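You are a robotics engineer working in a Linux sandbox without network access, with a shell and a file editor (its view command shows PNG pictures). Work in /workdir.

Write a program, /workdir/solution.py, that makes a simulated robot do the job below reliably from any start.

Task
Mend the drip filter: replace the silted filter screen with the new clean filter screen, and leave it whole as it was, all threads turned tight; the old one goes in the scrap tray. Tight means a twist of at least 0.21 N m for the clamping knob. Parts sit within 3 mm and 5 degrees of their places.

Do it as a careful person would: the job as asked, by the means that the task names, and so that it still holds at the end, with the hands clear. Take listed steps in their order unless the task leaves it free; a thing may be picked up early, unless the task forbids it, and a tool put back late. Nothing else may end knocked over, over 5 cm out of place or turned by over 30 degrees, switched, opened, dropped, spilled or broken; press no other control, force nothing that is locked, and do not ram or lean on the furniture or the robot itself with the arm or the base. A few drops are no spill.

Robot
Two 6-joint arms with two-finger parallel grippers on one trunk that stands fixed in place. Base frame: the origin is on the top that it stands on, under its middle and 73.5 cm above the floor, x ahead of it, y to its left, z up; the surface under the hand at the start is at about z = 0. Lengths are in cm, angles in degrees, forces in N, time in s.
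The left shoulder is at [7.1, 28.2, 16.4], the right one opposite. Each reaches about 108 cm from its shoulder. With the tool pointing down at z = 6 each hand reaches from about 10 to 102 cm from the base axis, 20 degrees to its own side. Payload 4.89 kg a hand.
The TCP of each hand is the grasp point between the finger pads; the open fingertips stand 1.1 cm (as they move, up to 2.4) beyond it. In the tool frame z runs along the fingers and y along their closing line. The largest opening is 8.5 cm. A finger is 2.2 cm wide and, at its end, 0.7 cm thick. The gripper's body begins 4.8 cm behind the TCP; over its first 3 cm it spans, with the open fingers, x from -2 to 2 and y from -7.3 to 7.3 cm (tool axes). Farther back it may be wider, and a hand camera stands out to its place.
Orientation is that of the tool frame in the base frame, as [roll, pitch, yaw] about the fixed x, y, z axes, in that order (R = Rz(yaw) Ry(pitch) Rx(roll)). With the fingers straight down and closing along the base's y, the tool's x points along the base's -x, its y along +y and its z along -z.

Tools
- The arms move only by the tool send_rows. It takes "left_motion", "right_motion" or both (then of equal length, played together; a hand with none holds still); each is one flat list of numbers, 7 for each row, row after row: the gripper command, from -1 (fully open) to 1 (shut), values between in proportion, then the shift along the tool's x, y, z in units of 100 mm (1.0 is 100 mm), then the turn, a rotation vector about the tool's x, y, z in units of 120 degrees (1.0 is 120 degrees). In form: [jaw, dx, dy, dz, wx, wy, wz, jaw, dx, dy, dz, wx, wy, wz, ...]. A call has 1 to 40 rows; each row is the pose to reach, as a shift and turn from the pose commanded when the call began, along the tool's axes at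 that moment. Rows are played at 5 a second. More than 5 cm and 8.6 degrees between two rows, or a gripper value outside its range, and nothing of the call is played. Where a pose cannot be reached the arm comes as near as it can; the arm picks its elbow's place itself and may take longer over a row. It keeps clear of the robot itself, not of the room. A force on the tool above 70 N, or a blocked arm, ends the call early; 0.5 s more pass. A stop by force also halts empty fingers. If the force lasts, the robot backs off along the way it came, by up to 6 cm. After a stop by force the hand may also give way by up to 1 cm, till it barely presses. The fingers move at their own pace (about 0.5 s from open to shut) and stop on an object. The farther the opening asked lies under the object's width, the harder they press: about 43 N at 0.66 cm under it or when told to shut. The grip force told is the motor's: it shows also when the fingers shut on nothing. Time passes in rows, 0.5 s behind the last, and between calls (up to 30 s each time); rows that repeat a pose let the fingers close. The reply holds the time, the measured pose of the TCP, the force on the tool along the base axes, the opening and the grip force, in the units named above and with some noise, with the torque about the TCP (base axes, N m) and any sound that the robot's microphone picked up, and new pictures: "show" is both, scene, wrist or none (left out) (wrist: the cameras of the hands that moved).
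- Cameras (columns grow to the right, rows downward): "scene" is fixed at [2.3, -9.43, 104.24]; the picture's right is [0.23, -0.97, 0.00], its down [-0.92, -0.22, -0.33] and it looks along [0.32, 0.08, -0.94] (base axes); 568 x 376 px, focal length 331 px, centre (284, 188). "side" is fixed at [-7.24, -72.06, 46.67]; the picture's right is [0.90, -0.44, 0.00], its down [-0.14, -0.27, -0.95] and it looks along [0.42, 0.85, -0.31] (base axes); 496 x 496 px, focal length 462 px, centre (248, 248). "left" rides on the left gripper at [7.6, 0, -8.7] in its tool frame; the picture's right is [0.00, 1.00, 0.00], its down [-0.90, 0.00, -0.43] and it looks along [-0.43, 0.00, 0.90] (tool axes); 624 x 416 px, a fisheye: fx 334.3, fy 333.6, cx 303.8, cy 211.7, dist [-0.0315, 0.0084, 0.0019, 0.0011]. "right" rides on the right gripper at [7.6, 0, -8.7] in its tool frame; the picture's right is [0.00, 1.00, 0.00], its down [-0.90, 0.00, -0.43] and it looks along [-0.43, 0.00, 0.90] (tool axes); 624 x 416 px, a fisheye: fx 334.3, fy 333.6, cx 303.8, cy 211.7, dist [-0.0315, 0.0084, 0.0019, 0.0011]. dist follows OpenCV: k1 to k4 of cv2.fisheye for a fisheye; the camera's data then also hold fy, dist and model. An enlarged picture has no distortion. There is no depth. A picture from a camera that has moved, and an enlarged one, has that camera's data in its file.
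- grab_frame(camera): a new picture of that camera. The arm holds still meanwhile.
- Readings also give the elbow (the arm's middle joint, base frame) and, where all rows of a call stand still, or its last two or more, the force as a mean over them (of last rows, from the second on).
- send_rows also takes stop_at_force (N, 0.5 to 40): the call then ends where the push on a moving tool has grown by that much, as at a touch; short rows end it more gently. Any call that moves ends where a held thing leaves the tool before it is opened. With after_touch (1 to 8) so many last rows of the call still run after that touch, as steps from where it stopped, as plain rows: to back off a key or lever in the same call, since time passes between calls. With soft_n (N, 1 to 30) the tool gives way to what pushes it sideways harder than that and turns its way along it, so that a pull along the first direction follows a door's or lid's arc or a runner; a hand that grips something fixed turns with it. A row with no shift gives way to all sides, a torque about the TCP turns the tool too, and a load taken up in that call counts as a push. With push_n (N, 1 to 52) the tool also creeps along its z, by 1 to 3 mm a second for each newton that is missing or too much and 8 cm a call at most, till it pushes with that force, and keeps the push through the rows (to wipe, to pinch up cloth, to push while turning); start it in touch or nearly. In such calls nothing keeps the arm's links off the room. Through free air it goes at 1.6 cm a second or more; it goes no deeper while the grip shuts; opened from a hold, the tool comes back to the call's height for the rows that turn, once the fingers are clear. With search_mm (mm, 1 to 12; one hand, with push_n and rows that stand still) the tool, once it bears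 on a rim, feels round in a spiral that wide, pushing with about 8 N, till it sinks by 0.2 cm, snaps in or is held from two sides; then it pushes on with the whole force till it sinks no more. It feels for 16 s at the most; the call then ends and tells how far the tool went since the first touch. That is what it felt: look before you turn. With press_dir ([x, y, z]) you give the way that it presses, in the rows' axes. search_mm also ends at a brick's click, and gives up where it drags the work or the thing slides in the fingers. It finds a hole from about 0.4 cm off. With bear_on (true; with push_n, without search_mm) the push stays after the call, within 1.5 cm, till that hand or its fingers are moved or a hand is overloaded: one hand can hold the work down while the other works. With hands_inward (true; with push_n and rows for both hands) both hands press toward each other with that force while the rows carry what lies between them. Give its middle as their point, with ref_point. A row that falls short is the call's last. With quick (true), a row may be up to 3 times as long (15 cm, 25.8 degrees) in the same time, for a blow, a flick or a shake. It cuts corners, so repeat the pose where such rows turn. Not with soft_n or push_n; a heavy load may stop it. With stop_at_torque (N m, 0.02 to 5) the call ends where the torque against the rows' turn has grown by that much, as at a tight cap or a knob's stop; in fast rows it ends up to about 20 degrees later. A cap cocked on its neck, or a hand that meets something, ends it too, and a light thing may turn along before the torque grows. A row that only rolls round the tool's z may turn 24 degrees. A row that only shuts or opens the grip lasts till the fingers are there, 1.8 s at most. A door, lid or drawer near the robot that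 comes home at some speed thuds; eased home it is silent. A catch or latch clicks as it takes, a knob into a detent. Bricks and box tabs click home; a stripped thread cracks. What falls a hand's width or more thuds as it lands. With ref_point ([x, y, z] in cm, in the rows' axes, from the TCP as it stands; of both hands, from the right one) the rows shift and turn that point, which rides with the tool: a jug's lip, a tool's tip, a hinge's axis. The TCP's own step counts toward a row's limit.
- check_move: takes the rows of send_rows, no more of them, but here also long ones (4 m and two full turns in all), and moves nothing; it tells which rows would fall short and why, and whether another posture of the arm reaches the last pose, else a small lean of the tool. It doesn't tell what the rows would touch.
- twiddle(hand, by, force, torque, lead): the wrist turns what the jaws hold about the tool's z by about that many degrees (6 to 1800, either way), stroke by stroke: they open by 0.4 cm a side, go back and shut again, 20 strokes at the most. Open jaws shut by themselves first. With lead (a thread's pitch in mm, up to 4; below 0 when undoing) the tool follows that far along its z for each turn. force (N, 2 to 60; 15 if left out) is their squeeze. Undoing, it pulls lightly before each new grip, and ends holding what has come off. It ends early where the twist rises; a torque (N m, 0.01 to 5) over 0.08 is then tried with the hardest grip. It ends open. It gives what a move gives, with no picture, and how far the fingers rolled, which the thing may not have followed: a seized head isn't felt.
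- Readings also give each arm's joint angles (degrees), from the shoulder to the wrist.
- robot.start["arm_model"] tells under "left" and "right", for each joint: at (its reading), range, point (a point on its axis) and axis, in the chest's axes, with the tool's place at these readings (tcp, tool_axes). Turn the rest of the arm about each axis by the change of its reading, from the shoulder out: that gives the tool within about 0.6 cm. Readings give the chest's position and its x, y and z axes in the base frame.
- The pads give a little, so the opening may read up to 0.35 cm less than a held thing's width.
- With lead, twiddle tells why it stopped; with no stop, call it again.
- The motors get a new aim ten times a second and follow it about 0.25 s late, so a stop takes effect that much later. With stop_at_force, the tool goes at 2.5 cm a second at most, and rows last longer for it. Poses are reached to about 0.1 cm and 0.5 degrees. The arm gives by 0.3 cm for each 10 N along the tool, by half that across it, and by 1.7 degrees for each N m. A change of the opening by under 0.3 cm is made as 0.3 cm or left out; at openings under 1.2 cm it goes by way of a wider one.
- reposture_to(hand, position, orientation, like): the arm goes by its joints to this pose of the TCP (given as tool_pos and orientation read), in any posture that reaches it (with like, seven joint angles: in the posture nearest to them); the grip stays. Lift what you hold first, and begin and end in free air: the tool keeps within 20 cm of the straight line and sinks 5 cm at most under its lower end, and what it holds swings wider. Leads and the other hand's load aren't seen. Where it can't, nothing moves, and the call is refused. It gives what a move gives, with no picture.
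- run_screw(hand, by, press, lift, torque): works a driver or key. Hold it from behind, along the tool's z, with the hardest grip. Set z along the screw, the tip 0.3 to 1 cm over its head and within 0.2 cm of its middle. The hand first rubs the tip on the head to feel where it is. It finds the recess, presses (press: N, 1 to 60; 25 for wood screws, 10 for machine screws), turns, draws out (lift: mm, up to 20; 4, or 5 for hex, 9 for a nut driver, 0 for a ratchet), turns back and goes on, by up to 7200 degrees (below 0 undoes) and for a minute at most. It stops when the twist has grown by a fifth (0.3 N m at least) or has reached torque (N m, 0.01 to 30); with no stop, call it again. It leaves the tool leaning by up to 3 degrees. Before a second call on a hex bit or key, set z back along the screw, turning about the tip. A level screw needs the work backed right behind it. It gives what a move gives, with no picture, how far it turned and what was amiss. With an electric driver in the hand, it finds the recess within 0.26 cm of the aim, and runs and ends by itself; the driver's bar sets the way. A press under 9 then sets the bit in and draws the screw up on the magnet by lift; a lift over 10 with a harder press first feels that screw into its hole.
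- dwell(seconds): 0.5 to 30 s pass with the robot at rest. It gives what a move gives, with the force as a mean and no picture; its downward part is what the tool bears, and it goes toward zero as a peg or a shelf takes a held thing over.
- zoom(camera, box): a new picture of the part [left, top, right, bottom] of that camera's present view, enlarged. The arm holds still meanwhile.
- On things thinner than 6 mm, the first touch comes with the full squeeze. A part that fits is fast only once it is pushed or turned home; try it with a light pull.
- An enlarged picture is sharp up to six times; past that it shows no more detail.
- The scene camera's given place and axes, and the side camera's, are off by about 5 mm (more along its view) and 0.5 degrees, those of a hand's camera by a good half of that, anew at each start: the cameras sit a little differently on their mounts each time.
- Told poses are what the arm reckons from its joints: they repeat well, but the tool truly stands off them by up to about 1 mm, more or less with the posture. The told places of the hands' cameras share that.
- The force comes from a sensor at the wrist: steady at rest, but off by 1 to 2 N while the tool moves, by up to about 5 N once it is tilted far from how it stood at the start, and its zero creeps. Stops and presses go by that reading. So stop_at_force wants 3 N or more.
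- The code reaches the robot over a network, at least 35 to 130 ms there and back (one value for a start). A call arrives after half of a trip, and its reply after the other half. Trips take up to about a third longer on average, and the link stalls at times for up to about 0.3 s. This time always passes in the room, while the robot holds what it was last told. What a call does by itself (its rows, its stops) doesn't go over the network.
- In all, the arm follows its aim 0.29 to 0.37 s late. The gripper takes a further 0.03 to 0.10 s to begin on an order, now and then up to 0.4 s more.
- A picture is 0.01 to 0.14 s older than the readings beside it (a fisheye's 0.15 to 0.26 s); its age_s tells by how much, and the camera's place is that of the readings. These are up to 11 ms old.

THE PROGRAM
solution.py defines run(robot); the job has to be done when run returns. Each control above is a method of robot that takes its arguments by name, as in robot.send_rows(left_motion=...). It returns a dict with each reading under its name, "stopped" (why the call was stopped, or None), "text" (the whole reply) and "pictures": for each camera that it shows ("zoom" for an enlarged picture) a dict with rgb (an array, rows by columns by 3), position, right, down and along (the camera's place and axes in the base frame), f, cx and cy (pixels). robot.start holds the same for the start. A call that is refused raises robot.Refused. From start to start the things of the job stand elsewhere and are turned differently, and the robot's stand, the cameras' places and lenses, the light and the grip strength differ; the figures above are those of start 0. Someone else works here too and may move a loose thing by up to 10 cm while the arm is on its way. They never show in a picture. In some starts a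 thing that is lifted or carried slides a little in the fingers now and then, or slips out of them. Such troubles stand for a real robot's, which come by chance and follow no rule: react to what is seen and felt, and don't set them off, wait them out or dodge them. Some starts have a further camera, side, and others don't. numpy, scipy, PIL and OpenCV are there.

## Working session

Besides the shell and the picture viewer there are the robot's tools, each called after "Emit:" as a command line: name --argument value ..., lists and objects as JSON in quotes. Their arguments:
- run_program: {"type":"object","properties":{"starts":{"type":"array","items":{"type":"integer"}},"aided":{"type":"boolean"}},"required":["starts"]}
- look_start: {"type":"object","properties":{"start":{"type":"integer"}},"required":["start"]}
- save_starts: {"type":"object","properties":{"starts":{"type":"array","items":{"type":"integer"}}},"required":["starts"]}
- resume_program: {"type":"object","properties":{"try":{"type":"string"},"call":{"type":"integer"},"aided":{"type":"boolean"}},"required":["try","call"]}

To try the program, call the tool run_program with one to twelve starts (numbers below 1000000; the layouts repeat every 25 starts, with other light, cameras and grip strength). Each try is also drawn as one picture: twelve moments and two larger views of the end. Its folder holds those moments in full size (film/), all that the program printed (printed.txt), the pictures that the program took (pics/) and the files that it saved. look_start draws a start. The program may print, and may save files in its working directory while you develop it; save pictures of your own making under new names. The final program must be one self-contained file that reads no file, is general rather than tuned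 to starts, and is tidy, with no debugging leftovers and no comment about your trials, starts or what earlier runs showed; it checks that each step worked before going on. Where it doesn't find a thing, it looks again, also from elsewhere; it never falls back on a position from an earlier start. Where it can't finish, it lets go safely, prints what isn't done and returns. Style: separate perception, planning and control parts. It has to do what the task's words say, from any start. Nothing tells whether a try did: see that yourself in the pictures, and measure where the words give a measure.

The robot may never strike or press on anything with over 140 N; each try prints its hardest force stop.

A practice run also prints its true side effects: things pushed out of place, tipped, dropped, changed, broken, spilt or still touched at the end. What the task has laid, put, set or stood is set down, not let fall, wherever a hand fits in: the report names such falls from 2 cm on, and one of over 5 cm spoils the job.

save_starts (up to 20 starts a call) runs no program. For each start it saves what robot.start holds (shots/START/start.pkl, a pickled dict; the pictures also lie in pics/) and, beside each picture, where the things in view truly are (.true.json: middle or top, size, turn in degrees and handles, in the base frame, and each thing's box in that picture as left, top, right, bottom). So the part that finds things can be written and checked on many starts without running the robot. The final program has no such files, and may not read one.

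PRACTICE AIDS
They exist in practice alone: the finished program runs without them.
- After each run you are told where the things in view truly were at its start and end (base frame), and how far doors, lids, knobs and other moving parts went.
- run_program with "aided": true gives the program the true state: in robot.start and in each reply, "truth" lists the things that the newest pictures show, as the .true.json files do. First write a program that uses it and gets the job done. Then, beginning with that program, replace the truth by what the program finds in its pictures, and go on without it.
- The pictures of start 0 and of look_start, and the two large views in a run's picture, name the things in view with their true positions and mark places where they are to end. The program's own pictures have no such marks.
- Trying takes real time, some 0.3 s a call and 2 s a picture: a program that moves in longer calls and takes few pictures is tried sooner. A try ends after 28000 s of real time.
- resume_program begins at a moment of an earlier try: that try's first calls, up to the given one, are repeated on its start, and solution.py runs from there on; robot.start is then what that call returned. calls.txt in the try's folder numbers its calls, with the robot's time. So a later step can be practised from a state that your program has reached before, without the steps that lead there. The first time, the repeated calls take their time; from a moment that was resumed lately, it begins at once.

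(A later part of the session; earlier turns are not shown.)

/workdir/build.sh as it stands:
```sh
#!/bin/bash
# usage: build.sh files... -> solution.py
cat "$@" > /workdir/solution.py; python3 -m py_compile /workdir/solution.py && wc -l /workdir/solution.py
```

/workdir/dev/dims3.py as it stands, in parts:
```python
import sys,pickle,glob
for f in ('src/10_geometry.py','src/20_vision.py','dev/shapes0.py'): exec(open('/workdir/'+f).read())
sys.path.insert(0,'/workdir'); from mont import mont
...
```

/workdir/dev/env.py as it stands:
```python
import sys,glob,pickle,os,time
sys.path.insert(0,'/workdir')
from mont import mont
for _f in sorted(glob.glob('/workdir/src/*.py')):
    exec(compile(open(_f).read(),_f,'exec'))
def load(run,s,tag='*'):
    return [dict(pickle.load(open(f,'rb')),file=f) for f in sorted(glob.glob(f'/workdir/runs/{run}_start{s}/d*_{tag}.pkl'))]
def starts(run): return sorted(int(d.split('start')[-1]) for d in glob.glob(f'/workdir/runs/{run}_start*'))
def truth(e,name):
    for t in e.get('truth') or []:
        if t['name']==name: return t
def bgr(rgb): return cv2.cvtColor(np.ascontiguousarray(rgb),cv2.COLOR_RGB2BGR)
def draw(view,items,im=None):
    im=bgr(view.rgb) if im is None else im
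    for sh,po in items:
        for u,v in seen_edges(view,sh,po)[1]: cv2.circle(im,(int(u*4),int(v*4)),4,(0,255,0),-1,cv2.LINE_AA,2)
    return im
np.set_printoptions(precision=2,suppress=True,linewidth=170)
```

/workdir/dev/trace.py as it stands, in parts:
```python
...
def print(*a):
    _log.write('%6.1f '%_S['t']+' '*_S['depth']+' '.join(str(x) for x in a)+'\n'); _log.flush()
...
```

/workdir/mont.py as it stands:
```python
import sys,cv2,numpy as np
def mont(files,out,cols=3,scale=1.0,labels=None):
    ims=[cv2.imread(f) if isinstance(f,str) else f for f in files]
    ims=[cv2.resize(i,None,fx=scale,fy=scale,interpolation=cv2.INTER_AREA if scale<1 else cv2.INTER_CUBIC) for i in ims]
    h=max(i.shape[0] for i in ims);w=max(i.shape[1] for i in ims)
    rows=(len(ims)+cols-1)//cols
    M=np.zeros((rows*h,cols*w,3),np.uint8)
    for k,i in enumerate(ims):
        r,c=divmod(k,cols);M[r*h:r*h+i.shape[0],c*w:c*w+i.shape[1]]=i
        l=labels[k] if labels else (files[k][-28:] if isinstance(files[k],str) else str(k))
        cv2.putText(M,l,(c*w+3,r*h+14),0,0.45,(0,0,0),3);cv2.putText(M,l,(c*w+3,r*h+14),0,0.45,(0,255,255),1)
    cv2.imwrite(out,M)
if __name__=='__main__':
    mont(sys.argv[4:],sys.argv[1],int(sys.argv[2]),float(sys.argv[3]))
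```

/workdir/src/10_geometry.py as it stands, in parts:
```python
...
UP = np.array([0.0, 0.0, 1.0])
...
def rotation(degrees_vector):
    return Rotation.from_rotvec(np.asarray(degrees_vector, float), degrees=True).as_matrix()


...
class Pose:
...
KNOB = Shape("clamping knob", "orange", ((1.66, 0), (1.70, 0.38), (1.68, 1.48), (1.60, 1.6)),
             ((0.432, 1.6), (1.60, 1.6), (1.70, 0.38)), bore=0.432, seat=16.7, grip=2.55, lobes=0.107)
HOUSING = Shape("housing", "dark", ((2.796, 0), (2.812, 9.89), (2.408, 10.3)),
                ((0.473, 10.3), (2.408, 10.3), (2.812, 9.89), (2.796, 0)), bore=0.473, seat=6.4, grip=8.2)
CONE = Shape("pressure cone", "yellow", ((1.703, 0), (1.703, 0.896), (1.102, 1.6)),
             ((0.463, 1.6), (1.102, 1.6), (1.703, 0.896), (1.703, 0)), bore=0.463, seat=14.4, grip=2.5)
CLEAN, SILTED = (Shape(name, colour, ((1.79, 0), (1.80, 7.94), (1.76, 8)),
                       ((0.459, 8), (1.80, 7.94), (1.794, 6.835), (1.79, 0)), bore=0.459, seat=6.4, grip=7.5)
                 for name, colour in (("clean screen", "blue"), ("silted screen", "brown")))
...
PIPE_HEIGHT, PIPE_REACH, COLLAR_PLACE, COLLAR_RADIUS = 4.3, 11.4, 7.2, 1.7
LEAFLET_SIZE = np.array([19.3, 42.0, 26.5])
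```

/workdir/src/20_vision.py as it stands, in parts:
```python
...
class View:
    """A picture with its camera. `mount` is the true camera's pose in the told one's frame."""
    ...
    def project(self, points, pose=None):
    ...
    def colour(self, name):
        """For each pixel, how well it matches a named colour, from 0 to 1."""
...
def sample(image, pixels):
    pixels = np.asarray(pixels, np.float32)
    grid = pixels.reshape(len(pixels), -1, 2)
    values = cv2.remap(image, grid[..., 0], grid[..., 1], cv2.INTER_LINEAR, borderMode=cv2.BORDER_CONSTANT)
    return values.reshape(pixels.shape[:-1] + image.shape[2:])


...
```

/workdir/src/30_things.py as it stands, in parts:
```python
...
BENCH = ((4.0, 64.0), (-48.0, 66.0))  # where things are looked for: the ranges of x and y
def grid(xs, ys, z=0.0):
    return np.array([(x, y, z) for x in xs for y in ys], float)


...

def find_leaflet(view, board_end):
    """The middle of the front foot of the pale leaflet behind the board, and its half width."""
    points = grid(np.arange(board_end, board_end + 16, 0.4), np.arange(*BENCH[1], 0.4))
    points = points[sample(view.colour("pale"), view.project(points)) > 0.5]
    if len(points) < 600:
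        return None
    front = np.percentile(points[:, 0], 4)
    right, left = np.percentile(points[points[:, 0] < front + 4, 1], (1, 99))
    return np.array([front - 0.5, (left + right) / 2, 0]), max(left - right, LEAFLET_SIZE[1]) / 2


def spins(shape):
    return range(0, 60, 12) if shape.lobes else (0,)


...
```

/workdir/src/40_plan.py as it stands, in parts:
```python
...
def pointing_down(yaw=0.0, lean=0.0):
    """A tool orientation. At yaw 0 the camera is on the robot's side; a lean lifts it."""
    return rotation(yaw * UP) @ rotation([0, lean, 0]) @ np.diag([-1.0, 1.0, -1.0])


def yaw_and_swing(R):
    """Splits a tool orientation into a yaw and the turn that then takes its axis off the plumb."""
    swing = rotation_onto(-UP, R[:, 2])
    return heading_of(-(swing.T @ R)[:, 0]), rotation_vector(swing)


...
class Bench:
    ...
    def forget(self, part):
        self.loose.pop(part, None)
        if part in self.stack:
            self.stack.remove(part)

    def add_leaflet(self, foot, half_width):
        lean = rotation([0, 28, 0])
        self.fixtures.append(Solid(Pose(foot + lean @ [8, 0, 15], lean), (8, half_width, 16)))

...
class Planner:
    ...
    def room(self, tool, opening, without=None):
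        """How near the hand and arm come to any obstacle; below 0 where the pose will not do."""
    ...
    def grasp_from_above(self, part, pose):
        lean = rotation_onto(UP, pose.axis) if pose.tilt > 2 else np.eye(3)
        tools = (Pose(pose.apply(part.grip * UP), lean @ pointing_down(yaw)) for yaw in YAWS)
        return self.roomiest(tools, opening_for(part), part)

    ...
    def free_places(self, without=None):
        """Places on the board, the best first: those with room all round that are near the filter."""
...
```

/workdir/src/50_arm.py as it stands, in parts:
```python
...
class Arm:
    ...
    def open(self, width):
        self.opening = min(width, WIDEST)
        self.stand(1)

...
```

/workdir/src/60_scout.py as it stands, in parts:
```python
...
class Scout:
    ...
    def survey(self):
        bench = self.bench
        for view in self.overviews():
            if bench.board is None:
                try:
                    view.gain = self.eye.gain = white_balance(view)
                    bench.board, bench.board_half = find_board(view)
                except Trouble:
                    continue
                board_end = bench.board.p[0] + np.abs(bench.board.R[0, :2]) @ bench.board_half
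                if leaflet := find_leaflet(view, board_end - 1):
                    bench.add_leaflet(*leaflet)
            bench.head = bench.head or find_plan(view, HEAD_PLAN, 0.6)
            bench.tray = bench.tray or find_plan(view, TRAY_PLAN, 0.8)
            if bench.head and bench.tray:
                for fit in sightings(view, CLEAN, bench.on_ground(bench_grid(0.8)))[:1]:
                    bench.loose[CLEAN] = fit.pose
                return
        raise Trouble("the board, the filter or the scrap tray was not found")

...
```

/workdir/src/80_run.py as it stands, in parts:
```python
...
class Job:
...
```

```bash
cat > src/70_job.py <<'E'
# ======================================================================================
# Control: handling the parts
# ======================================================================================

WRIST_SWEEP = 155.0   # a stroke takes the last joint from this angle to its opposite
TWIST_TARGET = 0.31   # N m; the knob counts as tight from 0.21 on


class Fitter:
    """Takes, lays down, fits and screws the filter's parts. Each skill checks its own outcome."""

    def __init__(self, scout):
        self.scout, self.pilot, self.arm, self.bench = scout, scout.pilot, scout.arm, scout.bench
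        self.planner = self.pilot.planner

    # ---- taking and letting go

    def reach_for(self, part):
        """Brings the open fingers round the part; returns its pose."""
        arm, scout = self.arm, self.scout
        pose = scout.find_part(part)
        if pose.tilt > 30:
            raise Trouble(f"the {part.name} is not upright")
        grasp = self.planner.grasp_from_above(part, pose)
        top = ROD_TIP if self.bench.is_round_rod(part, pose) else 0.0
        back = -grasp.axis * (max(top, part.top(pose)[2]) + FINGER_REACH + 1.2 - grasp.p[2])
        arm.open(opening_for(part))
        self.pilot.travel(grasp.shifted(back))
        for reach in (1.2, 0.6):
            seen = scout.confirm(part, pose, reach)
            if seen is None:
                arm.move(grasp.shifted(back), pace=1.5)
                raise Trouble(f"the {part.name} is no longer where it was")
            grasp, pose = grasp.shifted(part.middle(seen) - part.middle(pose)), seen
            if reach > 1:
                arm.settle(grasp.shifted(back))
                if arm.feel(grasp):
                    arm.move(grasp.shifted(back), pace=1.5)
                    raise Trouble(f"the fingers met something at the {part.name}")
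        if level_distance(arm.pose.p, grasp.p) > 0.07:
            arm.settle(Pose(at_height(grasp.p, arm.aim.p[2]), grasp.R))
        return pose

    def shut_on(self, part):
        self.arm.shut()
        if not 1.7 * part.radius < self.arm.width < 2.1 * part.radius:
            self.arm.open(opening_for(part))
            raise Trouble(f"the fingers did not shut on the {part.name}")

    def lift(self, part, pose):
        """Lifts the gripped part; one that is round the rod is drawn straight off it."""
        pilot, arm = self.pilot, self.arm
        threaded = self.bench.is_round_rod(part, pose)
        self.bench.forget(part)
        pilot.load, pilot.hold = part, arm.pose.inverse() @ pose
        if threaded:
            tool = self.tool_for(at_height(self.bench.head.p, pose.p[2] + 0.3)) if pose.tilt > 2 else arm.aim
            clear = tool.shifted((ROD_TIP + 0.5 - pose.p[2]) * UP)
            if pose.tilt > 2 and arm.feel(tool, force=15) or arm.feel(clear, force=15, pace=0.5):
                raise Trouble(f"the {part.name} sticks on the rod")
        pilot.rise()

    def take(self, part):
        pose = self.reach_for(part)
        self.shut_on(part)
        self.lift(part, pose)

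    def let_go(self):
        part = self.pilot.load
        self.bench.loose[part] = self.arm.pose @ self.pilot.hold
        self.pilot.load = None
        self.arm.open(opening_for(part))
        self.pilot.rise()

    def tool_for(self, underside, tool=None):
        """The tool pose that stands the held part upright on a point."""
        tool = tool or self.arm.aim
        R = rotation_onto(tool.R @ self.pilot.hold.axis, UP) @ tool.R
        return Pose(underside - R @ self.pilot.hold.p, R)

    def underside(self):
        return (self.arm.pose @ self.pilot.hold).p

    # ---- laying down

    def stand_at(self, place):
        """Sets the held part down upright."""
        part, arm = self.pilot.load, self.arm
        self.scout.check_hold()
        tools = (self.tool_for(place + 0.2 * UP, Pose(place, pointing_down(yaw))) for yaw in YAWS)
        tool = self.planner.roomiest(tools, opening_for(part))
        self.pilot.travel(tool.shifted(3.2 * UP))
        self.scout.check_hold()
        tool = self.tool_for(place)
        arm.settle(tool.shifted(3.0 * UP))
        if not arm.feel(tool.shifted(-0.5 * UP), force=3.0, pace=0.3) or self.underside()[2] > place[2] + 0.5:
            raise Trouble(f"the {part.name} did not come to rest where it should")
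        self.let_go()

    def park(self):
        part = self.pilot.load
        for place in self.planner.free_places():
            try:
                self.planner.grasp_from_above(part, Pose(place))
            except Trouble:
                continue
            self.pilot.look_at(place, ahead=CAMERA_OFFSET)
            if self.scout.is_bare_board(place, 3.0):
                return self.stand_at(place)
        raise Trouble("there is no free place on the board")

    def scrap(self):
        part = self.pilot.load
        self.scout.find_tray()
        self.stand_at(at_height(self.bench.tray.p, TRAY_FLOOR))
        if not self.is_in_tray(part):
            raise Trouble(f"the {part.name} is not in the tray")

    def is_in_tray(self, part):
        pose = self.scout.find_part(part)
        local = self.bench.tray.inverse().apply(pose.apply(part.outline()))
        return np.all(np.abs(local[:, :2]) < TRAY_HALF + 0.3) and local[:, 2].min() < TRAY_FLOOR + 0.6

    # ---- putting on the rod

    def hold_over_rod(self):
        self.scout.check_hold()
        self.pilot.travel(self.tool_for(at_height(self.bench.head.p, SAFE_HEIGHT)))
        self.scout.check_hold()
        self.arm.settle(self.tool_for(at_height(self.bench.head.p, ROD_TIP + 0.6)), pace=1.0)

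    def lower_to(self, z):
        """Lowers the held part along the rod until it bears; returns whether it got down to z."""
        self.arm.feel(self.tool_for(at_height(self.bench.head.p, z - 0.5)))
        if self.underside()[2] > z + 0.25:
            self.scout.check_hold()
        return self.underside()[2] < z + 0.25

    def put_on_rod(self):
        part, arm = self.pilot.load, self.arm
        self.scout.find_rod()
        self.hold_over_rod()
        for attempt in range(3):
            if self.lower_to(part.seat):
                break
            if attempt == 0:
                arm.settle(self.tool_for(at_height(self.bench.head.p, self.underside()[2] + 0.4)))
            elif attempt == 1:
                arm.stand(push_n=6, search_mm=4)
                self.note_rod_from_hold()
        else:
            raise Trouble(f"the {part.name} did not go down the rod")
        self.let_go()
        self.check_seat(part)

    def note_rod_from_hold(self):
        if level_distance(self.underside(), self.bench.head.p) < 0.5:
            self.scout.note_rod(self.underside())

    def check_seat(self, part):
        seat = self.bench.seat(part)
        pose = self.scout.look_for(part, seat)
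        if not pose or np.linalg.norm(part.middle(pose) - part.middle(seat)) > 0.3 or pose.tilt > 3.5:
            raise Trouble(f"the {part.name} does not sit in its place")
        self.bench.forget(part)
        self.bench.stack.append(part)

    # ---- the clamping knob

    def stroke(self, degrees, z, **options):
        """Turns the gripped knob, following its thread from the TCP height z."""
        return self.arm.roll(degrees, at_height(self.bench.head.p, z - PITCH * degrees / 360), **options)

    def regrip(self, wrist):
        self.arm.open(opening_for(KNOB))
        self.arm.wind_wrist(wrist)
        self.shut_on(KNOB)

    def comes_up(self):
        """Whether the gripped knob follows a light pull."""
        start = self.arm.aim
        if self.arm.feel(start.shifted(0.5 * UP), pace=0.1):
            self.arm.move(start)
            return False
        return True

    def unscrew(self):
        arm = self.arm
        pose = self.reach_for(KNOB)
        self.scout.note_rod(pose.p)
        z, grip = arm.aim.p[2], arm.aim.p[2] - pose.p[2]
        for _ in range(16):
            self.regrip(-WRIST_SWEEP)
            if self.stroke(-2 * WRIST_SWEEP, z):
                raise Trouble("the hand was stopped while undoing the clamping knob")
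            z = arm.aim.p[2]
            if z - grip > KNOB.seat + 0.5 and self.comes_up():
                return self.lift(KNOB, Pose(arm.pose.p - grip * UP))
        raise Trouble("the clamping knob does not come off")

    def start_thread(self):
        """Sets the held knob on the rod's tip and gives it its first turn."""
        arm, rod = self.arm, self.bench.head.p
        self.pilot.travel(self.tool_for(at_height(rod, SAFE_HEIGHT)))
        arm.wind_wrist(WRIST_SWEEP)
        self.hold_over_rod()
        if not self.lower_to(ROD_TIP - 0.5):
            raise Trouble("the clamping knob did not go onto the rod")
        start = arm.aim.shifted(-0.08 * UP)
        turns = np.linspace(0, 2 * WRIST_SWEEP - 10, 39)
        arm.follow([start.turned(rotation(-turn * UP), rod).shifted(-PITCH * turn / 360 * UP) for turn in turns])
        self.let_go()

    def run_down(self):
        """Turns the knob down until it bears on the housing."""
        arm = self.arm
        pose = self.reach_for(KNOB)
        if not self.bench.is_round_rod(KNOB, pose) or pose.tilt > 4:
            raise Trouble("the clamping knob is not square on the rod")
        self.scout.note_rod(pose.p)
        z, grip = arm.aim.p[2], arm.aim.p[2] - pose.p[2]
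        for stroke in range(12):
            self.regrip(WRIST_SWEEP)
            pace = ROW_ROLL if z - grip > KNOB.seat + 0.25 else ROW_TURN
            if self.stroke(2 * WRIST_SWEEP, z, pace=pace, stop_at_torque=0.14) and arm.mean_twist(3) > 0.06:
                return
            z = arm.aim.p[2]
            if stroke == 0 and self.comes_up():
                self.lift(KNOB, Pose(arm.pose.p - grip * UP))
                raise Trouble("the clamping knob did not take the thread")
        raise Trouble("the clamping knob does not come down")

    def tighten(self):
        arm = self.arm
        self.regrip(60.0)
        for _ in range(40):
            arm.roll(3.0)
            if arm.mean_twist(2) > TWIST_TARGET - 0.1 and (twist := arm.mean_twist(8)) > TWIST_TARGET:
                print(f"The clamping knob is tightened to {twist:.2f} N m.")
                return
        raise Trouble("the clamping knob does not get tight")

    def screw_on(self):
        self.scout.find_rod()
        self.start_thread()
        self.run_down()
        self.tighten()
        self.arm.open(opening_for(KNOB))
        self.pilot.rise()
        self.check_seat(KNOB)


E
cat > src/80_run.py <<'E'
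# ======================================================================================
# The job
# ======================================================================================


def clear_away(arm):
    """Swings the arm that is not needed out to its own side."""
    arm.move(Pose(at_height(arm.pose.p, max(arm.pose.p[2], 45)), arm.pose.R))
    for point, yaw in (((45, -45, 52), -25), ((32, -70, 58), -65), ((19.3, -78, 62), -90)):
        arm.move(Pose(np.array(point, float), pointing_down(yaw)), rest=0)


class Job:
    def __init__(self, robot):
        self.robot, self.bench = robot, Bench()
        self.arm, self.spare_arm = Arm(robot, "left"), Arm(robot, "right")
        self.pilot = Pilot(self.arm, Planner(self.bench, self.arm))
        self.scout = Scout(Eye(robot, self.arm), self.pilot, self.bench)
        self.fitter = Fitter(self.scout)

    def steps(self):
        fitter = self.fitter
        return [("clear the other arm away", self.make_room),
                ("find the things", self.scout.survey),
                ("calibrate the camera", self.calibrate),
                ("take off the clamping knob", lambda: self.bring(KNOB, fitter.park)),
                ("take off the housing", lambda: self.bring(HOUSING, fitter.park)),
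                ("take off the pressure cone", lambda: self.bring(CONE, fitter.park)),
                ("put the silted screen in the scrap tray", lambda: self.bring(SILTED, fitter.scrap)),
                ("fit the clean screen", lambda: self.bring(CLEAN, fitter.put_on_rod)),
                ("fit the pressure cone", lambda: self.bring(CONE, fitter.put_on_rod)),
                ("fit the housing", lambda: self.bring(HOUSING, fitter.put_on_rod)),
                ("screw the clamping knob tight", lambda: self.bring(KNOB, fitter.screw_on))]

    def make_room(self):
        clear_away(self.spare_arm)
        self.bench.fixtures += [Solid(Pose(middle), (radius,) * 3, True)
                                for middle, radius in zip(*self.spare_arm.linkage.spheres(self.spare_arm.joints))][:2]
        self.arm.move(Pose(at_height(self.arm.pose.p, max(self.arm.pose.p[2], 40)), self.arm.pose.R))

    def calibrate(self):
        try:
            self.scout.calibrate()
        except Trouble:
            self.scout.find_head()
            raise

    def bring(self, part, deliver):
        if self.pilot.load is None and part is KNOB and part in self.bench.stack:
            self.fitter.unscrew()
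        elif self.pilot.load is None:
            self.fitter.take(part)
        deliver()

    def attempt(self, name, step, tries=6):
        for _ in range(tries):
            try:
                return step()
            except Slipped as trouble:
                print(f"While trying to {name}: {trouble}.")
                self.pilot.load = None
                self.arm.open(5.0)
            except Trouble as trouble:
                print(f"While trying to {name}: {trouble}.")
        raise Trouble(f"could not {name}")

    def do(self):
        steps = self.steps()
        for index, (name, step) in enumerate(steps):
            try:
                self.attempt(name, step)
            except Trouble:
                print("Not done:", "; ".join(name for name, _ in steps[index:]))
                return
            print(f"Done: {name}.")


def run(robot):
    Job(robot).do()
E
python3 - <<'E'
s=open('/workdir/src/50_arm.py').read()
s=s.replace('''    def stand(self, rows=2''','''    def follow(self, poses):
        steps = [self.aim.inverse() @ pose for pose in poses]
        if self._play([(step.p, rotation_vector(step.R)) for step in steps], poses[-1]):
            raise Trouble("the hand was stopped")

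    def stand(self, rows=2''')
open('/workdir/src/50_arm.py','w').write(s)
E
cat > dev/trace.py <<'E'

# ---- dev tracing
import pickle as _pk, time as _time, traceback as _tb
np.set_printoptions(precision=2,suppress=True,linewidth=200)
_log=open('log.txt','w'); _S=dict(t=0,n=0,truth={},depth=0)
def print(*a):
    _log.write('%6.1f '%_S['t']+' '*_S['depth']+' '.join(str(x) for x in a)+'\n'); _log.flush()
_TN={'clamping knob':'clamping knob','housing':'filter housing','pressure cone':'pressure cone','clean screen':'clean filter screen','silted screen':'silted filter screen','rod':'filter head'}
def _err(shape,pose):
    t=_S['truth'].get(_TN.get(shape.name))
    if not t: return ''
    return 'err %s true tilt %s'%(shape.middle(pose)-t['centre'],t['tilt'])
class _Robot:
    def __init__(s,r): s._r=r; s.start=r.start
    def __getattr__(s,k):
        f=getattr(s._r,k)
        if k=='Refused': return f
        def g(**kw):
            r=f(**kw); _S['t']=r.get('clock',_S['t']); _S['last']=r
            if r.get('pictures'):
                _S['truth']={t['name']:t for t in r.get('truth',[])}; _S['n']+=1
                j=_S['job']
                _pk.dump(dict(pic=list(r['pictures'].values())[0],truth=r.get('truth'),tool=(j.arm.pose.p,j.arm.pose.R),gain=j.scout.eye.gain,mount=j.scout.eye.mount and (j.scout.eye.mount.p,j.scout.eye.mount.R),head=j.bench.head and (j.bench.head.p,j.bench.head.R)),open('d%03d_%s.pkl'%(_S['n'],k),'wb'))
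            if k=='send_rows' and r['stopped'] and 'left_motion' in kw: print('  stop:',r['stopped'][:50],r['left_tool_pos'],r['left_contact_force'],r['left_moment'],r['left_gripper_width'])
            return r
        return g
def _wrap(cls,name,after=None):
    f=getattr(cls,name)
    def g(self,*a,**k):
        if not after: print(name,*[x.name for x in a if isinstance(x,Shape)]); _S['depth']+=1
        try: r=f(self,*a,**k)
        finally:
            if not after: _S['depth']-=1
        if after: print(name,after(self,r,*a))
        return r
    setattr(cls,name,g)
def _wrapf(name,after):
    f=globals()[name]
    def g(*a,**k):
        r=f(*a,**k); t=after(r,*a)
        if t: print(name,t)
        return r
    globals()[name]=g
_wrapf('fit_near',lambda r,v,sh,*a: v[0].dist is None and '#%d %s %.2f %s tilt %.1f %s'%(_S['n'],sh.name,r.score,sh.middle(r.pose),r.pose.tilt,_err(sh,r.pose)))
_wrapf('fit_held',lambda r,v,sh,tool,ex: '#%d %s %.2f moved %s swing %.1f tilt %.1f %s'%(_S['n'],sh.name,r.score,tool.R.T@(sh.middle(r.pose)-sh.middle(ex)),angle_between(r.pose.axis,ex.axis),r.pose.tilt,_err(sh,r.pose)))
_wrapf('solve_mount',lambda r,s,g: len(s)==8 and '%s %s %s err %.3f'%(r[0].p,rotation_vector(r[0].R),r[1],r[2]))
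_wrapf('sightings',lambda r,v,sh,*a: '#%d %s '%(_S['n'],sh.name)+' '.join('%.2f%s'%(f.score,sh.middle(f.pose).round(1)) for f in r[:3]))
_wrapf('find_plan',lambda r,*a: '#%d %s'%(_S['n'],r and (r.p,round(heading_of(r.R[:,0])))))
_wrapf('find_leaflet',lambda r,*a: str(r))
for _m in 'take stand_at put_on_rod unscrew start_thread run_down tighten'.split(): _wrap(Fitter,_m)
_wrap(Fitter,'shut_on',lambda s,r,p:'w %.2f F %s'%(s.arm.width,s.arm.force))
_wrap(Fitter,'stroke',lambda s,r,*a:'%s F %s M %s'%(s.arm.pose.p,s.arm.force,s.arm.moment))
_wrap(Fitter,'lower_to',lambda s,r,z:'%s underside %s rod %s F %s'%(r,s.underside(),s.bench.head.p[:2],s.arm.force))
_wrap(Arm,'mean_twist',lambda s,r,n:'%d: %.3f w %.2f lag %.1f'%(n,r,s.width,rotation_vector(s.pose.R@s.aim.R.T)[2]))
_wrap(Scout,'is_bare_board',lambda s,r,p,*a:'%s %s'%(p,r))
def run(robot):
    r=_Robot(robot); j=_S['job']=Job(r)
    try: DEV(j) if 'DEV' in globals() else j.do()
    except Exception: print(_tb.format_exc())
E
./build.sh src/*.py dev/trace.py; python3 -m pyflakes solution.py 2>&1 | head
cat > dev/t4.py <<'E'
exec(open('/workdir/dev/env.py').read())
class R: pass
for s in starts('009'):
    r=R(); r.start=pickle.load(open(f'shots/{s}/start.pkl','rb')); j=Job(r); e=load('009',s,'survey')[0]
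    j.scout.overviews=lambda:iter([View(e['pic'])]); t0=time.time(); j.scout.survey(); b=j.bench; t1=time.time()
    out=[]
    for part in (KNOB,HOUSING,CONE):
        b.forget(part); pl=j.pilot.planner.free_places()[0]; g=j.pilot.planner.grasp_from_above(part,Pose(pl)); b.loose[part]=Pose(pl); out+=[pl[:2].round(),round(yaw_and_swing(g.R)[0])]
    g=j.pilot.planner.grasp_from_above(CLEAN,b.loose[CLEAN])
    print(s,'head',b.head.p[:2].round(),'scr',b.loose[CLEAN].p-truth(e,'clean filter screen')['centre'],round(yaw_and_swing(g.R)[0]),'leaf',b.fixtures[-1].pose.p.round(),round(b.fixtures[-1].half[1]),*out,'%.1f %.1f'%(t1-t0,time.time()-t1))
E
python3 dev/t4.py
```

```text
1527 /workdir/solution.py
python3.13: No module named pyflakes
4 head [36. 17.] scr [ 0.26 -0.1  -4.  ] 0 leaf [66. -8.  9.] 40 [21. 20.] 0 [28. 38.] 0 [44. 40.] 0 1.1 0.0Traceback (most recent call last):
  File "/workdir/dev/t4.py", line 8, in <module>
    b.forget(part); pl=j.pilot.planner.free_places()[0]; g=j.pilot.planner.grasp_from_above(part,Pose(pl)); b.loose[part]=Pose(pl); out+=[pl[:2].round(),round(yaw_and_swing(g.R)[0])]
                                                           ~~~~~~~~~~~~~~~~~~~~~~~~~~~~~~~~^^^^^^^^^^^^^^^
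  File "/workdir/src/40_plan.py", line 211, in grasp_from_above
    return self.roomiest(tools, opening_for(part), part)
           ~~~~~~~~~~~~~^^^^^^^^^^^^^^^^^^^^^^^^^^^^^^^^
  File "/workdir/src/40_plan.py", line 205, in roomiest
    raise Trouble("there is no room for the hand")
Trouble: there is no room for the hand
```

```bash
cd /workdir; python3 - <<'E'
s=open('src/30_things.py').read()
a=s.index('def find_leaflet'); b=s.index('def spins')
s=s[:a]+'''def find_leaflet(view, board_end):
    """The middle of the foot of the pale leaflet that stands behind the board."""
    xs, ys = np.arange(board_end, board_end + 16, 0.5), np.arange(*BENCH[1], 0.5)
    pale = sample(view.colour("pale"), view.project(grid(xs, ys).reshape(len(xs), len(ys), 3)))
    span = int(LEAFLET_WIDTH / 0.5)
    first = np.convolve(pale.sum(axis=0), np.ones(span), "valid").argmax()
    rows = pale[:, first:first + span].mean(axis=1) > 0.35
    return np.array([xs[rows.argmax()] - 0.5, ys[first] + LEAFLET_WIDTH / 2, 0]) if rows.any() else None


'''+s[b:]
open('src/30_things.py','w').write(s)
s=open('src/10_geometry.py').read()
s=s.replace("LEAFLET_SIZE = np.array([19.3, 42.0, 26.5])","LEAFLET_WIDTH = 42.0")
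open('src/10_geometry.py','w').write(s)
s=open('src/40_plan.py').read()
s=s.replace("def add_leaflet(self, foot, half_width):","def add_leaflet(self, foot):").replace("(8, half_width, 16)","(8, LEAFLET_WIDTH / 2 + 4, 16)")
open('src/40_plan.py','w').write(s)
s=open('src/60_scout.py').read()
s=s.replace('''                if leaflet := find_leaflet(view, board_end - 1):
                    bench.add_leaflet(*leaflet)''','''                if (leaflet := find_leaflet(view, board_end - 1)) is not None:
                    bench.add_leaflet(leaflet)''')
open('src/60_scout.py','w').write(s)
E
cat > dev/t4.py <<'E'
exec(open('/workdir/dev/env.py').read())
class R: pass
for s in starts('009'):
    r=R(); r.start=pickle.load(open(f'shots/{s}/start.pkl','rb')); j=Job(r); e=load('009',s,'survey')[0]
    j.scout.overviews=lambda:iter([View(e['pic'])]); t0=time.time(); j.scout.survey(); b=j.bench; t1=time.time(); P=j.pilot.planner
    out=[]
    for part in (KNOB,HOUSING,CONE):
        b.forget(part)
        for pl in P.free_places():
            try: g=P.grasp_from_above(part,Pose(pl)); break
            except Trouble: out+=['X',pl[:2].round(),round(P.room(Pose(pl+part.grip*UP,pointing_down()),5),1)]
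        b.loose[part]=Pose(pl); out+=[pl[:2].round(),round(yaw_and_swing(g.R)[0])]
    g=P.grasp_from_above(CLEAN,b.loose[CLEAN]); L=truth(e,'drip filter leaflet')
    print(s,'head',b.head.p[:2].round(),round(P.room(Pose(b.head.p+20*UP,pointing_down()),5),1),'scr',(b.loose[CLEAN].p-truth(e,'clean filter screen')['centre'])[:2],round(yaw_and_swing(g.R)[0]),'leaf',(b.fixtures[-1].pose.p-rotation([0,28,0])@[8,0,15]-L['centre']+[9.65,0,0])[:2].round(1) if L else None,*out)
E
python3 dev/t4.py
```

```text
4 head [36. 17.] 2.1 scr [ 0.26 -0.1 ] 0 leaf [0.1 2.3] [21. 20.] 0 [28. 38.] 0 [44. 40.] 0
5 head [34. 12.] 2.1 scr [-0.07 -0.45] 0 leaf [0.2 1.7] [23. -1.] 0 [46. 24.] 0 [34. 34.] 0
9 head [36.  2.] 2.1 scr [-0.11 -0.38] 0 leaf [0.2 1.3] [24. 12.] 0 [34. 21.] 0 [45. 31.] 0
11 head [32. 14.] 2.1 scr [-0.18 -0.12] 0 leaf [-0.4  2.8] [48. 30.] 0 [28. 36.] 0 [42. 42.] 0
13 head [38.  9.] 2.1 scr [-0.55 -0.11] 0 leaf [-1.   1.8] [30. 22.] 0 [43. -7.] 0 [40. 29.] 0
14 head [33. 18.] 2.1 scr [0.07 0.12] 0 leaf [-0.2  4. ] [40.  1.] 0 [28. 37.] 0 [44. 39.] 0
15 head [30. 22.] 2.1 scr [-0.62 -0.47] 0 leaf [-1.2  1.9] [43. 40.] 0 [31. 46.] 0 [43. 10.] 0
17 head [25. 22.] 2.1 scr [-0.07 -0.14] 15 leaf [-0.5  0.8] [41. 20.] 0 [38.  8.] 0 [43. 34.] 0
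18 head [37.  6.] 2.1 scr [-0.28 -0.07] 0 leaf [-0.4  2.3] [24. 21.] 0 [46. 26.] 0 [30. 31.] 0
21 head [35. 21.] 2.1 scr [0.17 0.55] 0 leaf [0.1 2.8] [47. 29.] 0 [40. 40.] 0 [42. -0.] 0
22 head [38.  4.] 2.1 scr [-0.22  0.07] 0 leaf [-0.2  2.7] [22. -8.] 0 [24. 20.] 0 [42. 26.] 0
23 head [37. 21.] 2.1 scr [-0.03 -0.03] 0 leaf [-0.5  1.8] [46. 35.] 0 [36. 43.] 0 [44.  1.] 0
```

```bash
cd /workdir; ./build.sh src/*.py dev/trace.py
```

```text
1526 /workdir/solution.py
```

Emit:
run_program --starts '[2,13,18,22,0,17]' --aided true

```text
start 2: the program ran to its end; ended at 724 s after 477 calls; force stops 0; side effects: none; picture: runs/010_start2/film.png
truly, at the start (base frame, cm): filter head middle [28.3, 11.9, 9.4], turned -57.0 degrees; clean filter screen middle [28.7, -15.2, 4.9], turned -167.0 degrees; filter housing middle [28.3, 11.9, 11.6], turned -57.0 degrees; clamping knob middle [28.3, 11.9, 17.5], turned -57.0 degrees; filter scrap top [40.1, -21.2, 1.3], turned -90.0 degrees; drip filter leaflet middle [63.0, -1.9, 13.3], turned -92.0 degrees; scrap tray middle [40.1, -21.2, 2.2], turned -90.0 degrees
truly, at the end (base frame, cm): filter head middle [32.6, 31.0, 9.4], turned -165.0 degrees; clean filter screen middle [32.7, 31.0, 10.4], turned 78.0 degrees; filter housing middle [32.5, 31.0, 11.6], turned -164.0 degrees; clamping knob middle [32.6, 31.0, 17.5], turned 175.0 degrees; silted filter screen middle [48.7, -39.8, 4.6], turned -93.0 degrees; filter scrap top [45.5, -34.7, 1.1], turned -93.0 degrees; filter parts board middle [32.8, 9.8, 0.5], turned -90.0 degrees

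start 13: the program ran to its end; ended at 644 s after 421 calls; force stops 0; side effects: filter knob is still touched; picture: runs/010_start13/film.png
truly, at the start (base frame, cm): filter head middle [38.4, 8.5, 9.4], turned -149.0 degrees; clean filter screen middle [21.1, -6.6, 4.9], turned 153.0 degrees; filter housing middle [38.4, 8.5, 11.6], turned -149.0 degrees; clamping knob middle [38.4, 8.5, 17.5], turned -149.0 degrees; filter scrap top [41.9, -27.4, 1.3], turned -91.0 degrees; drip filter leaflet middle [64.6, -9.3, 13.3], turned -89.0 degrees; scrap tray middle [41.9, -27.4, 2.2], turned -91.0 degrees; basil seed tin lid middle [66.0, 54.2, 1.8], turned 95.0 degrees; basil seed tin middle [66.0, 54.2, 1.0], turned 95.0 degrees
truly, at the end (base frame, cm): filter head middle [38.4, 8.4, 12.3], turned 152.0 degrees; clean filter screen middle [38.5, 8.5, 13.3], turned 93.0 degrees; filter housing middle [38.5, 8.4, 14.4], turned 151.0 degrees; clamping knob middle [38.5, 8.5, 20.3], turned 60.0 degrees; silted filter screen middle [41.8, -27.6, 5.3], turned -148.0 degrees; filter scrap top [41.9, -27.5, 1.3], turned -91.0 degrees; filter parts board middle [35.5, 3.7, 0.5], turned -91.0 degrees; drip filter leaflet middle [64.6, -9.3, 13.3], turned -89.0 degrees; scrap tray middle [41.9, -27.5, 2.2], turned -91.0 degrees

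start 18: the program ran to its end; ended at 646 s after 440 calls; force stops 0; side effects: filter knob is still touched; picture: runs/010_start18/film.png
truly, at the start (base frame, cm): filter head middle [36.8, 5.6, 9.4], turned -99.0 degrees; clean filter screen middle [24.1, -18.3, 4.9], turned 93.0 degrees; filter housing middle [36.8, 5.6, 11.6], turned -99.0 degrees; clamping knob middle [36.8, 5.6, 17.5], turned -99.0 degrees; filter scrap top [40.8, -24.5, 1.3], turned -92.0 degrees; scrap tray middle [40.8, -24.5, 2.2], turned -92.0 degrees; drip filter leaflet middle [64.3, -6.8, 13.3], turned -90.0 degrees
truly, at the end (base frame, cm): filter head middle [32.2, 28.1, 29.0], turned 154.0 degrees; clean filter screen middle [32.1, 28.1, 30.0], turned -16.0 degrees; filter housing middle [32.3, 28.1, 31.1], turned 155.0 degrees; clamping knob middle [32.4, 28.1, 37.0], turned 180.0 degrees; silted filter screen middle [40.7, -24.5, 5.3], turned -98.0 degrees; filter scrap top [40.8, -24.5, 1.3], turned -92.0 degrees; filter parts board middle [34.9, 6.7, 0.5], turned -92.0 degrees

start 22: the program ran to its end; ended at 349 s after 242 calls; force stops 0; side effects: filter cone is still touched; picture: runs/010_start22/film.png
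truly, at the start (base frame, cm): filter head middle [38.0, 3.9, 9.4], turned -90.0 degrees; clean filter screen middle [27.4, 5.6, 4.9], turned 15.0 degrees; filter housing middle [38.0, 3.9, 11.6], turned -90.0 degrees; clamping knob middle [38.0, 3.9, 17.5], turned -90.0 degrees; filter scrap top [41.6, -16.5, 1.3], turned -89.0 degrees; drip filter leaflet middle [63.9, -1.2, 13.3], turned -91.0 degrees; scrap tray middle [41.6, -16.5, 2.2], turned -89.0 degrees; filter parts board middle [34.2, 14.4, 0.5], turned -89.0 degrees
truly, at the end (base frame, cm): filter head middle [38.0, 4.0, 9.4], turned -90.0 degrees; clean filter screen middle [38.0, 4.0, 10.4], turned 11.0 degrees; pressure cone middle [45.5, 4.2, 20.9], turned -90.0 degrees; filter housing middle [24.0, 20.2, 6.1], turned -90.0 degrees; clamping knob middle [22.3, -7.7, 1.7], turned 148.0 degrees; silted filter screen middle [41.5, -16.5, 5.3], turned -90.0 degrees; filter scrap top [41.6, -16.5, 1.3], turned -89.0 degrees; drip filter leaflet middle [63.9, -1.2, 13.3], turned -91.0 degrees; filter parts board middle [34.2, 14.4, 0.5], turned -89.0 degrees; scrap tray middle [41.6, -16.5, 2.2], turned -89.0 degrees

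start 0: the program ran to its end; ended at 766 s after 542 calls; force stops 0; side effects: none; picture: runs/010_start0/film.png
truly, at the start (base frame, cm): filter head middle [39.1, 14.5, 9.4], turned -86.0 degrees; clean filter screen middle [19.8, -7.5, 4.9], turned 162.0 degrees; filter housing middle [39.1, 14.5, 11.6], turned -86.0 degrees; clamping knob middle [39.1, 14.5, 17.5], turned -86.0 degrees; filter scrap top [33.1, -8.4, 1.3], turned 10.0 degrees; drip filter leaflet middle [64.4, -6.6, 13.3], turned -90.0 degrees; scrap tray middle [33.1, -8.4, 2.2], turned 10.0 degrees; filter parts board middle [35.1, 11.7, 0.5], turned -88.0 degrees
truly, at the end (base frame, cm): filter head middle [38.4, 11.0, 9.4], turned 171.0 degrees; clean filter screen middle [38.4, 11.0, 10.4], turned 73.0 degrees; filter housing middle [38.4, 11.1, 11.5], turned 170.0 degrees; clamping knob middle [38.4, 11.0, 17.5], turned 107.0 degrees; silted filter screen middle [32.9, -8.6, 5.3], turned -91.0 degrees; filter scrap top [33.0, -8.6, 1.3], turned 10.0 degrees; scrap tray middle [33.0, -8.6, 2.2], turned 10.0 degrees; drip filter leaflet middle [64.4, -6.6, 13.3], turned -90.0 degrees; filter parts board middle [35.2, 11.7, 0.5], turned -88.0 degrees

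start 17: the program ran to its end; ended at 696 s after 454 calls; force stops 0; side effects: filter knob is still touched; picture: runs/010_start17/film.png
truly, at the start (base frame, cm): filter head middle [24.8, 21.8, 9.4], turned -108.0 degrees; clean filter screen middle [15.2, -2.2, 4.9], turned 124.0 degrees; filter housing middle [24.8, 21.8, 11.6], turned -108.0 degrees; clamping knob middle [24.8, 21.8, 17.5], turned -108.0 degrees; filter scrap top [36.8, -18.5, 1.3], turned -91.0 degrees; filter parts board middle [30.3, 12.6, 0.5], turned -91.0 degrees; drip filter leaflet middle [59.3, -11.8, 13.3], turned -90.0 degrees; scrap tray middle [36.8, -18.5, 2.2], turned -91.0 degrees; basil seed tin lid middle [61.0, 54.2, 1.8], turned 95.0 degrees; basil seed tin middle [61.0, 54.2, 1.0], turned 95.0 degrees
truly, at the end (base frame, cm): filter head middle [32.0, 28.0, 29.1], turned 129.0 degrees; clean filter screen middle [32.0, 28.0, 30.1], turned 11.0 degrees; filter housing middle [32.0, 27.9, 31.2], turned 126.0 degrees; clamping knob middle [32.3, 28.0, 37.2], turned 90.0 degrees; silted filter screen middle [36.8, -18.5, 5.3], turned -106.0 degrees; filter scrap top [36.8, -18.4, 1.3], turned -91.0 degrees; filter parts board middle [30.4, 12.7, 0.5], turned -91.0 degrees
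```

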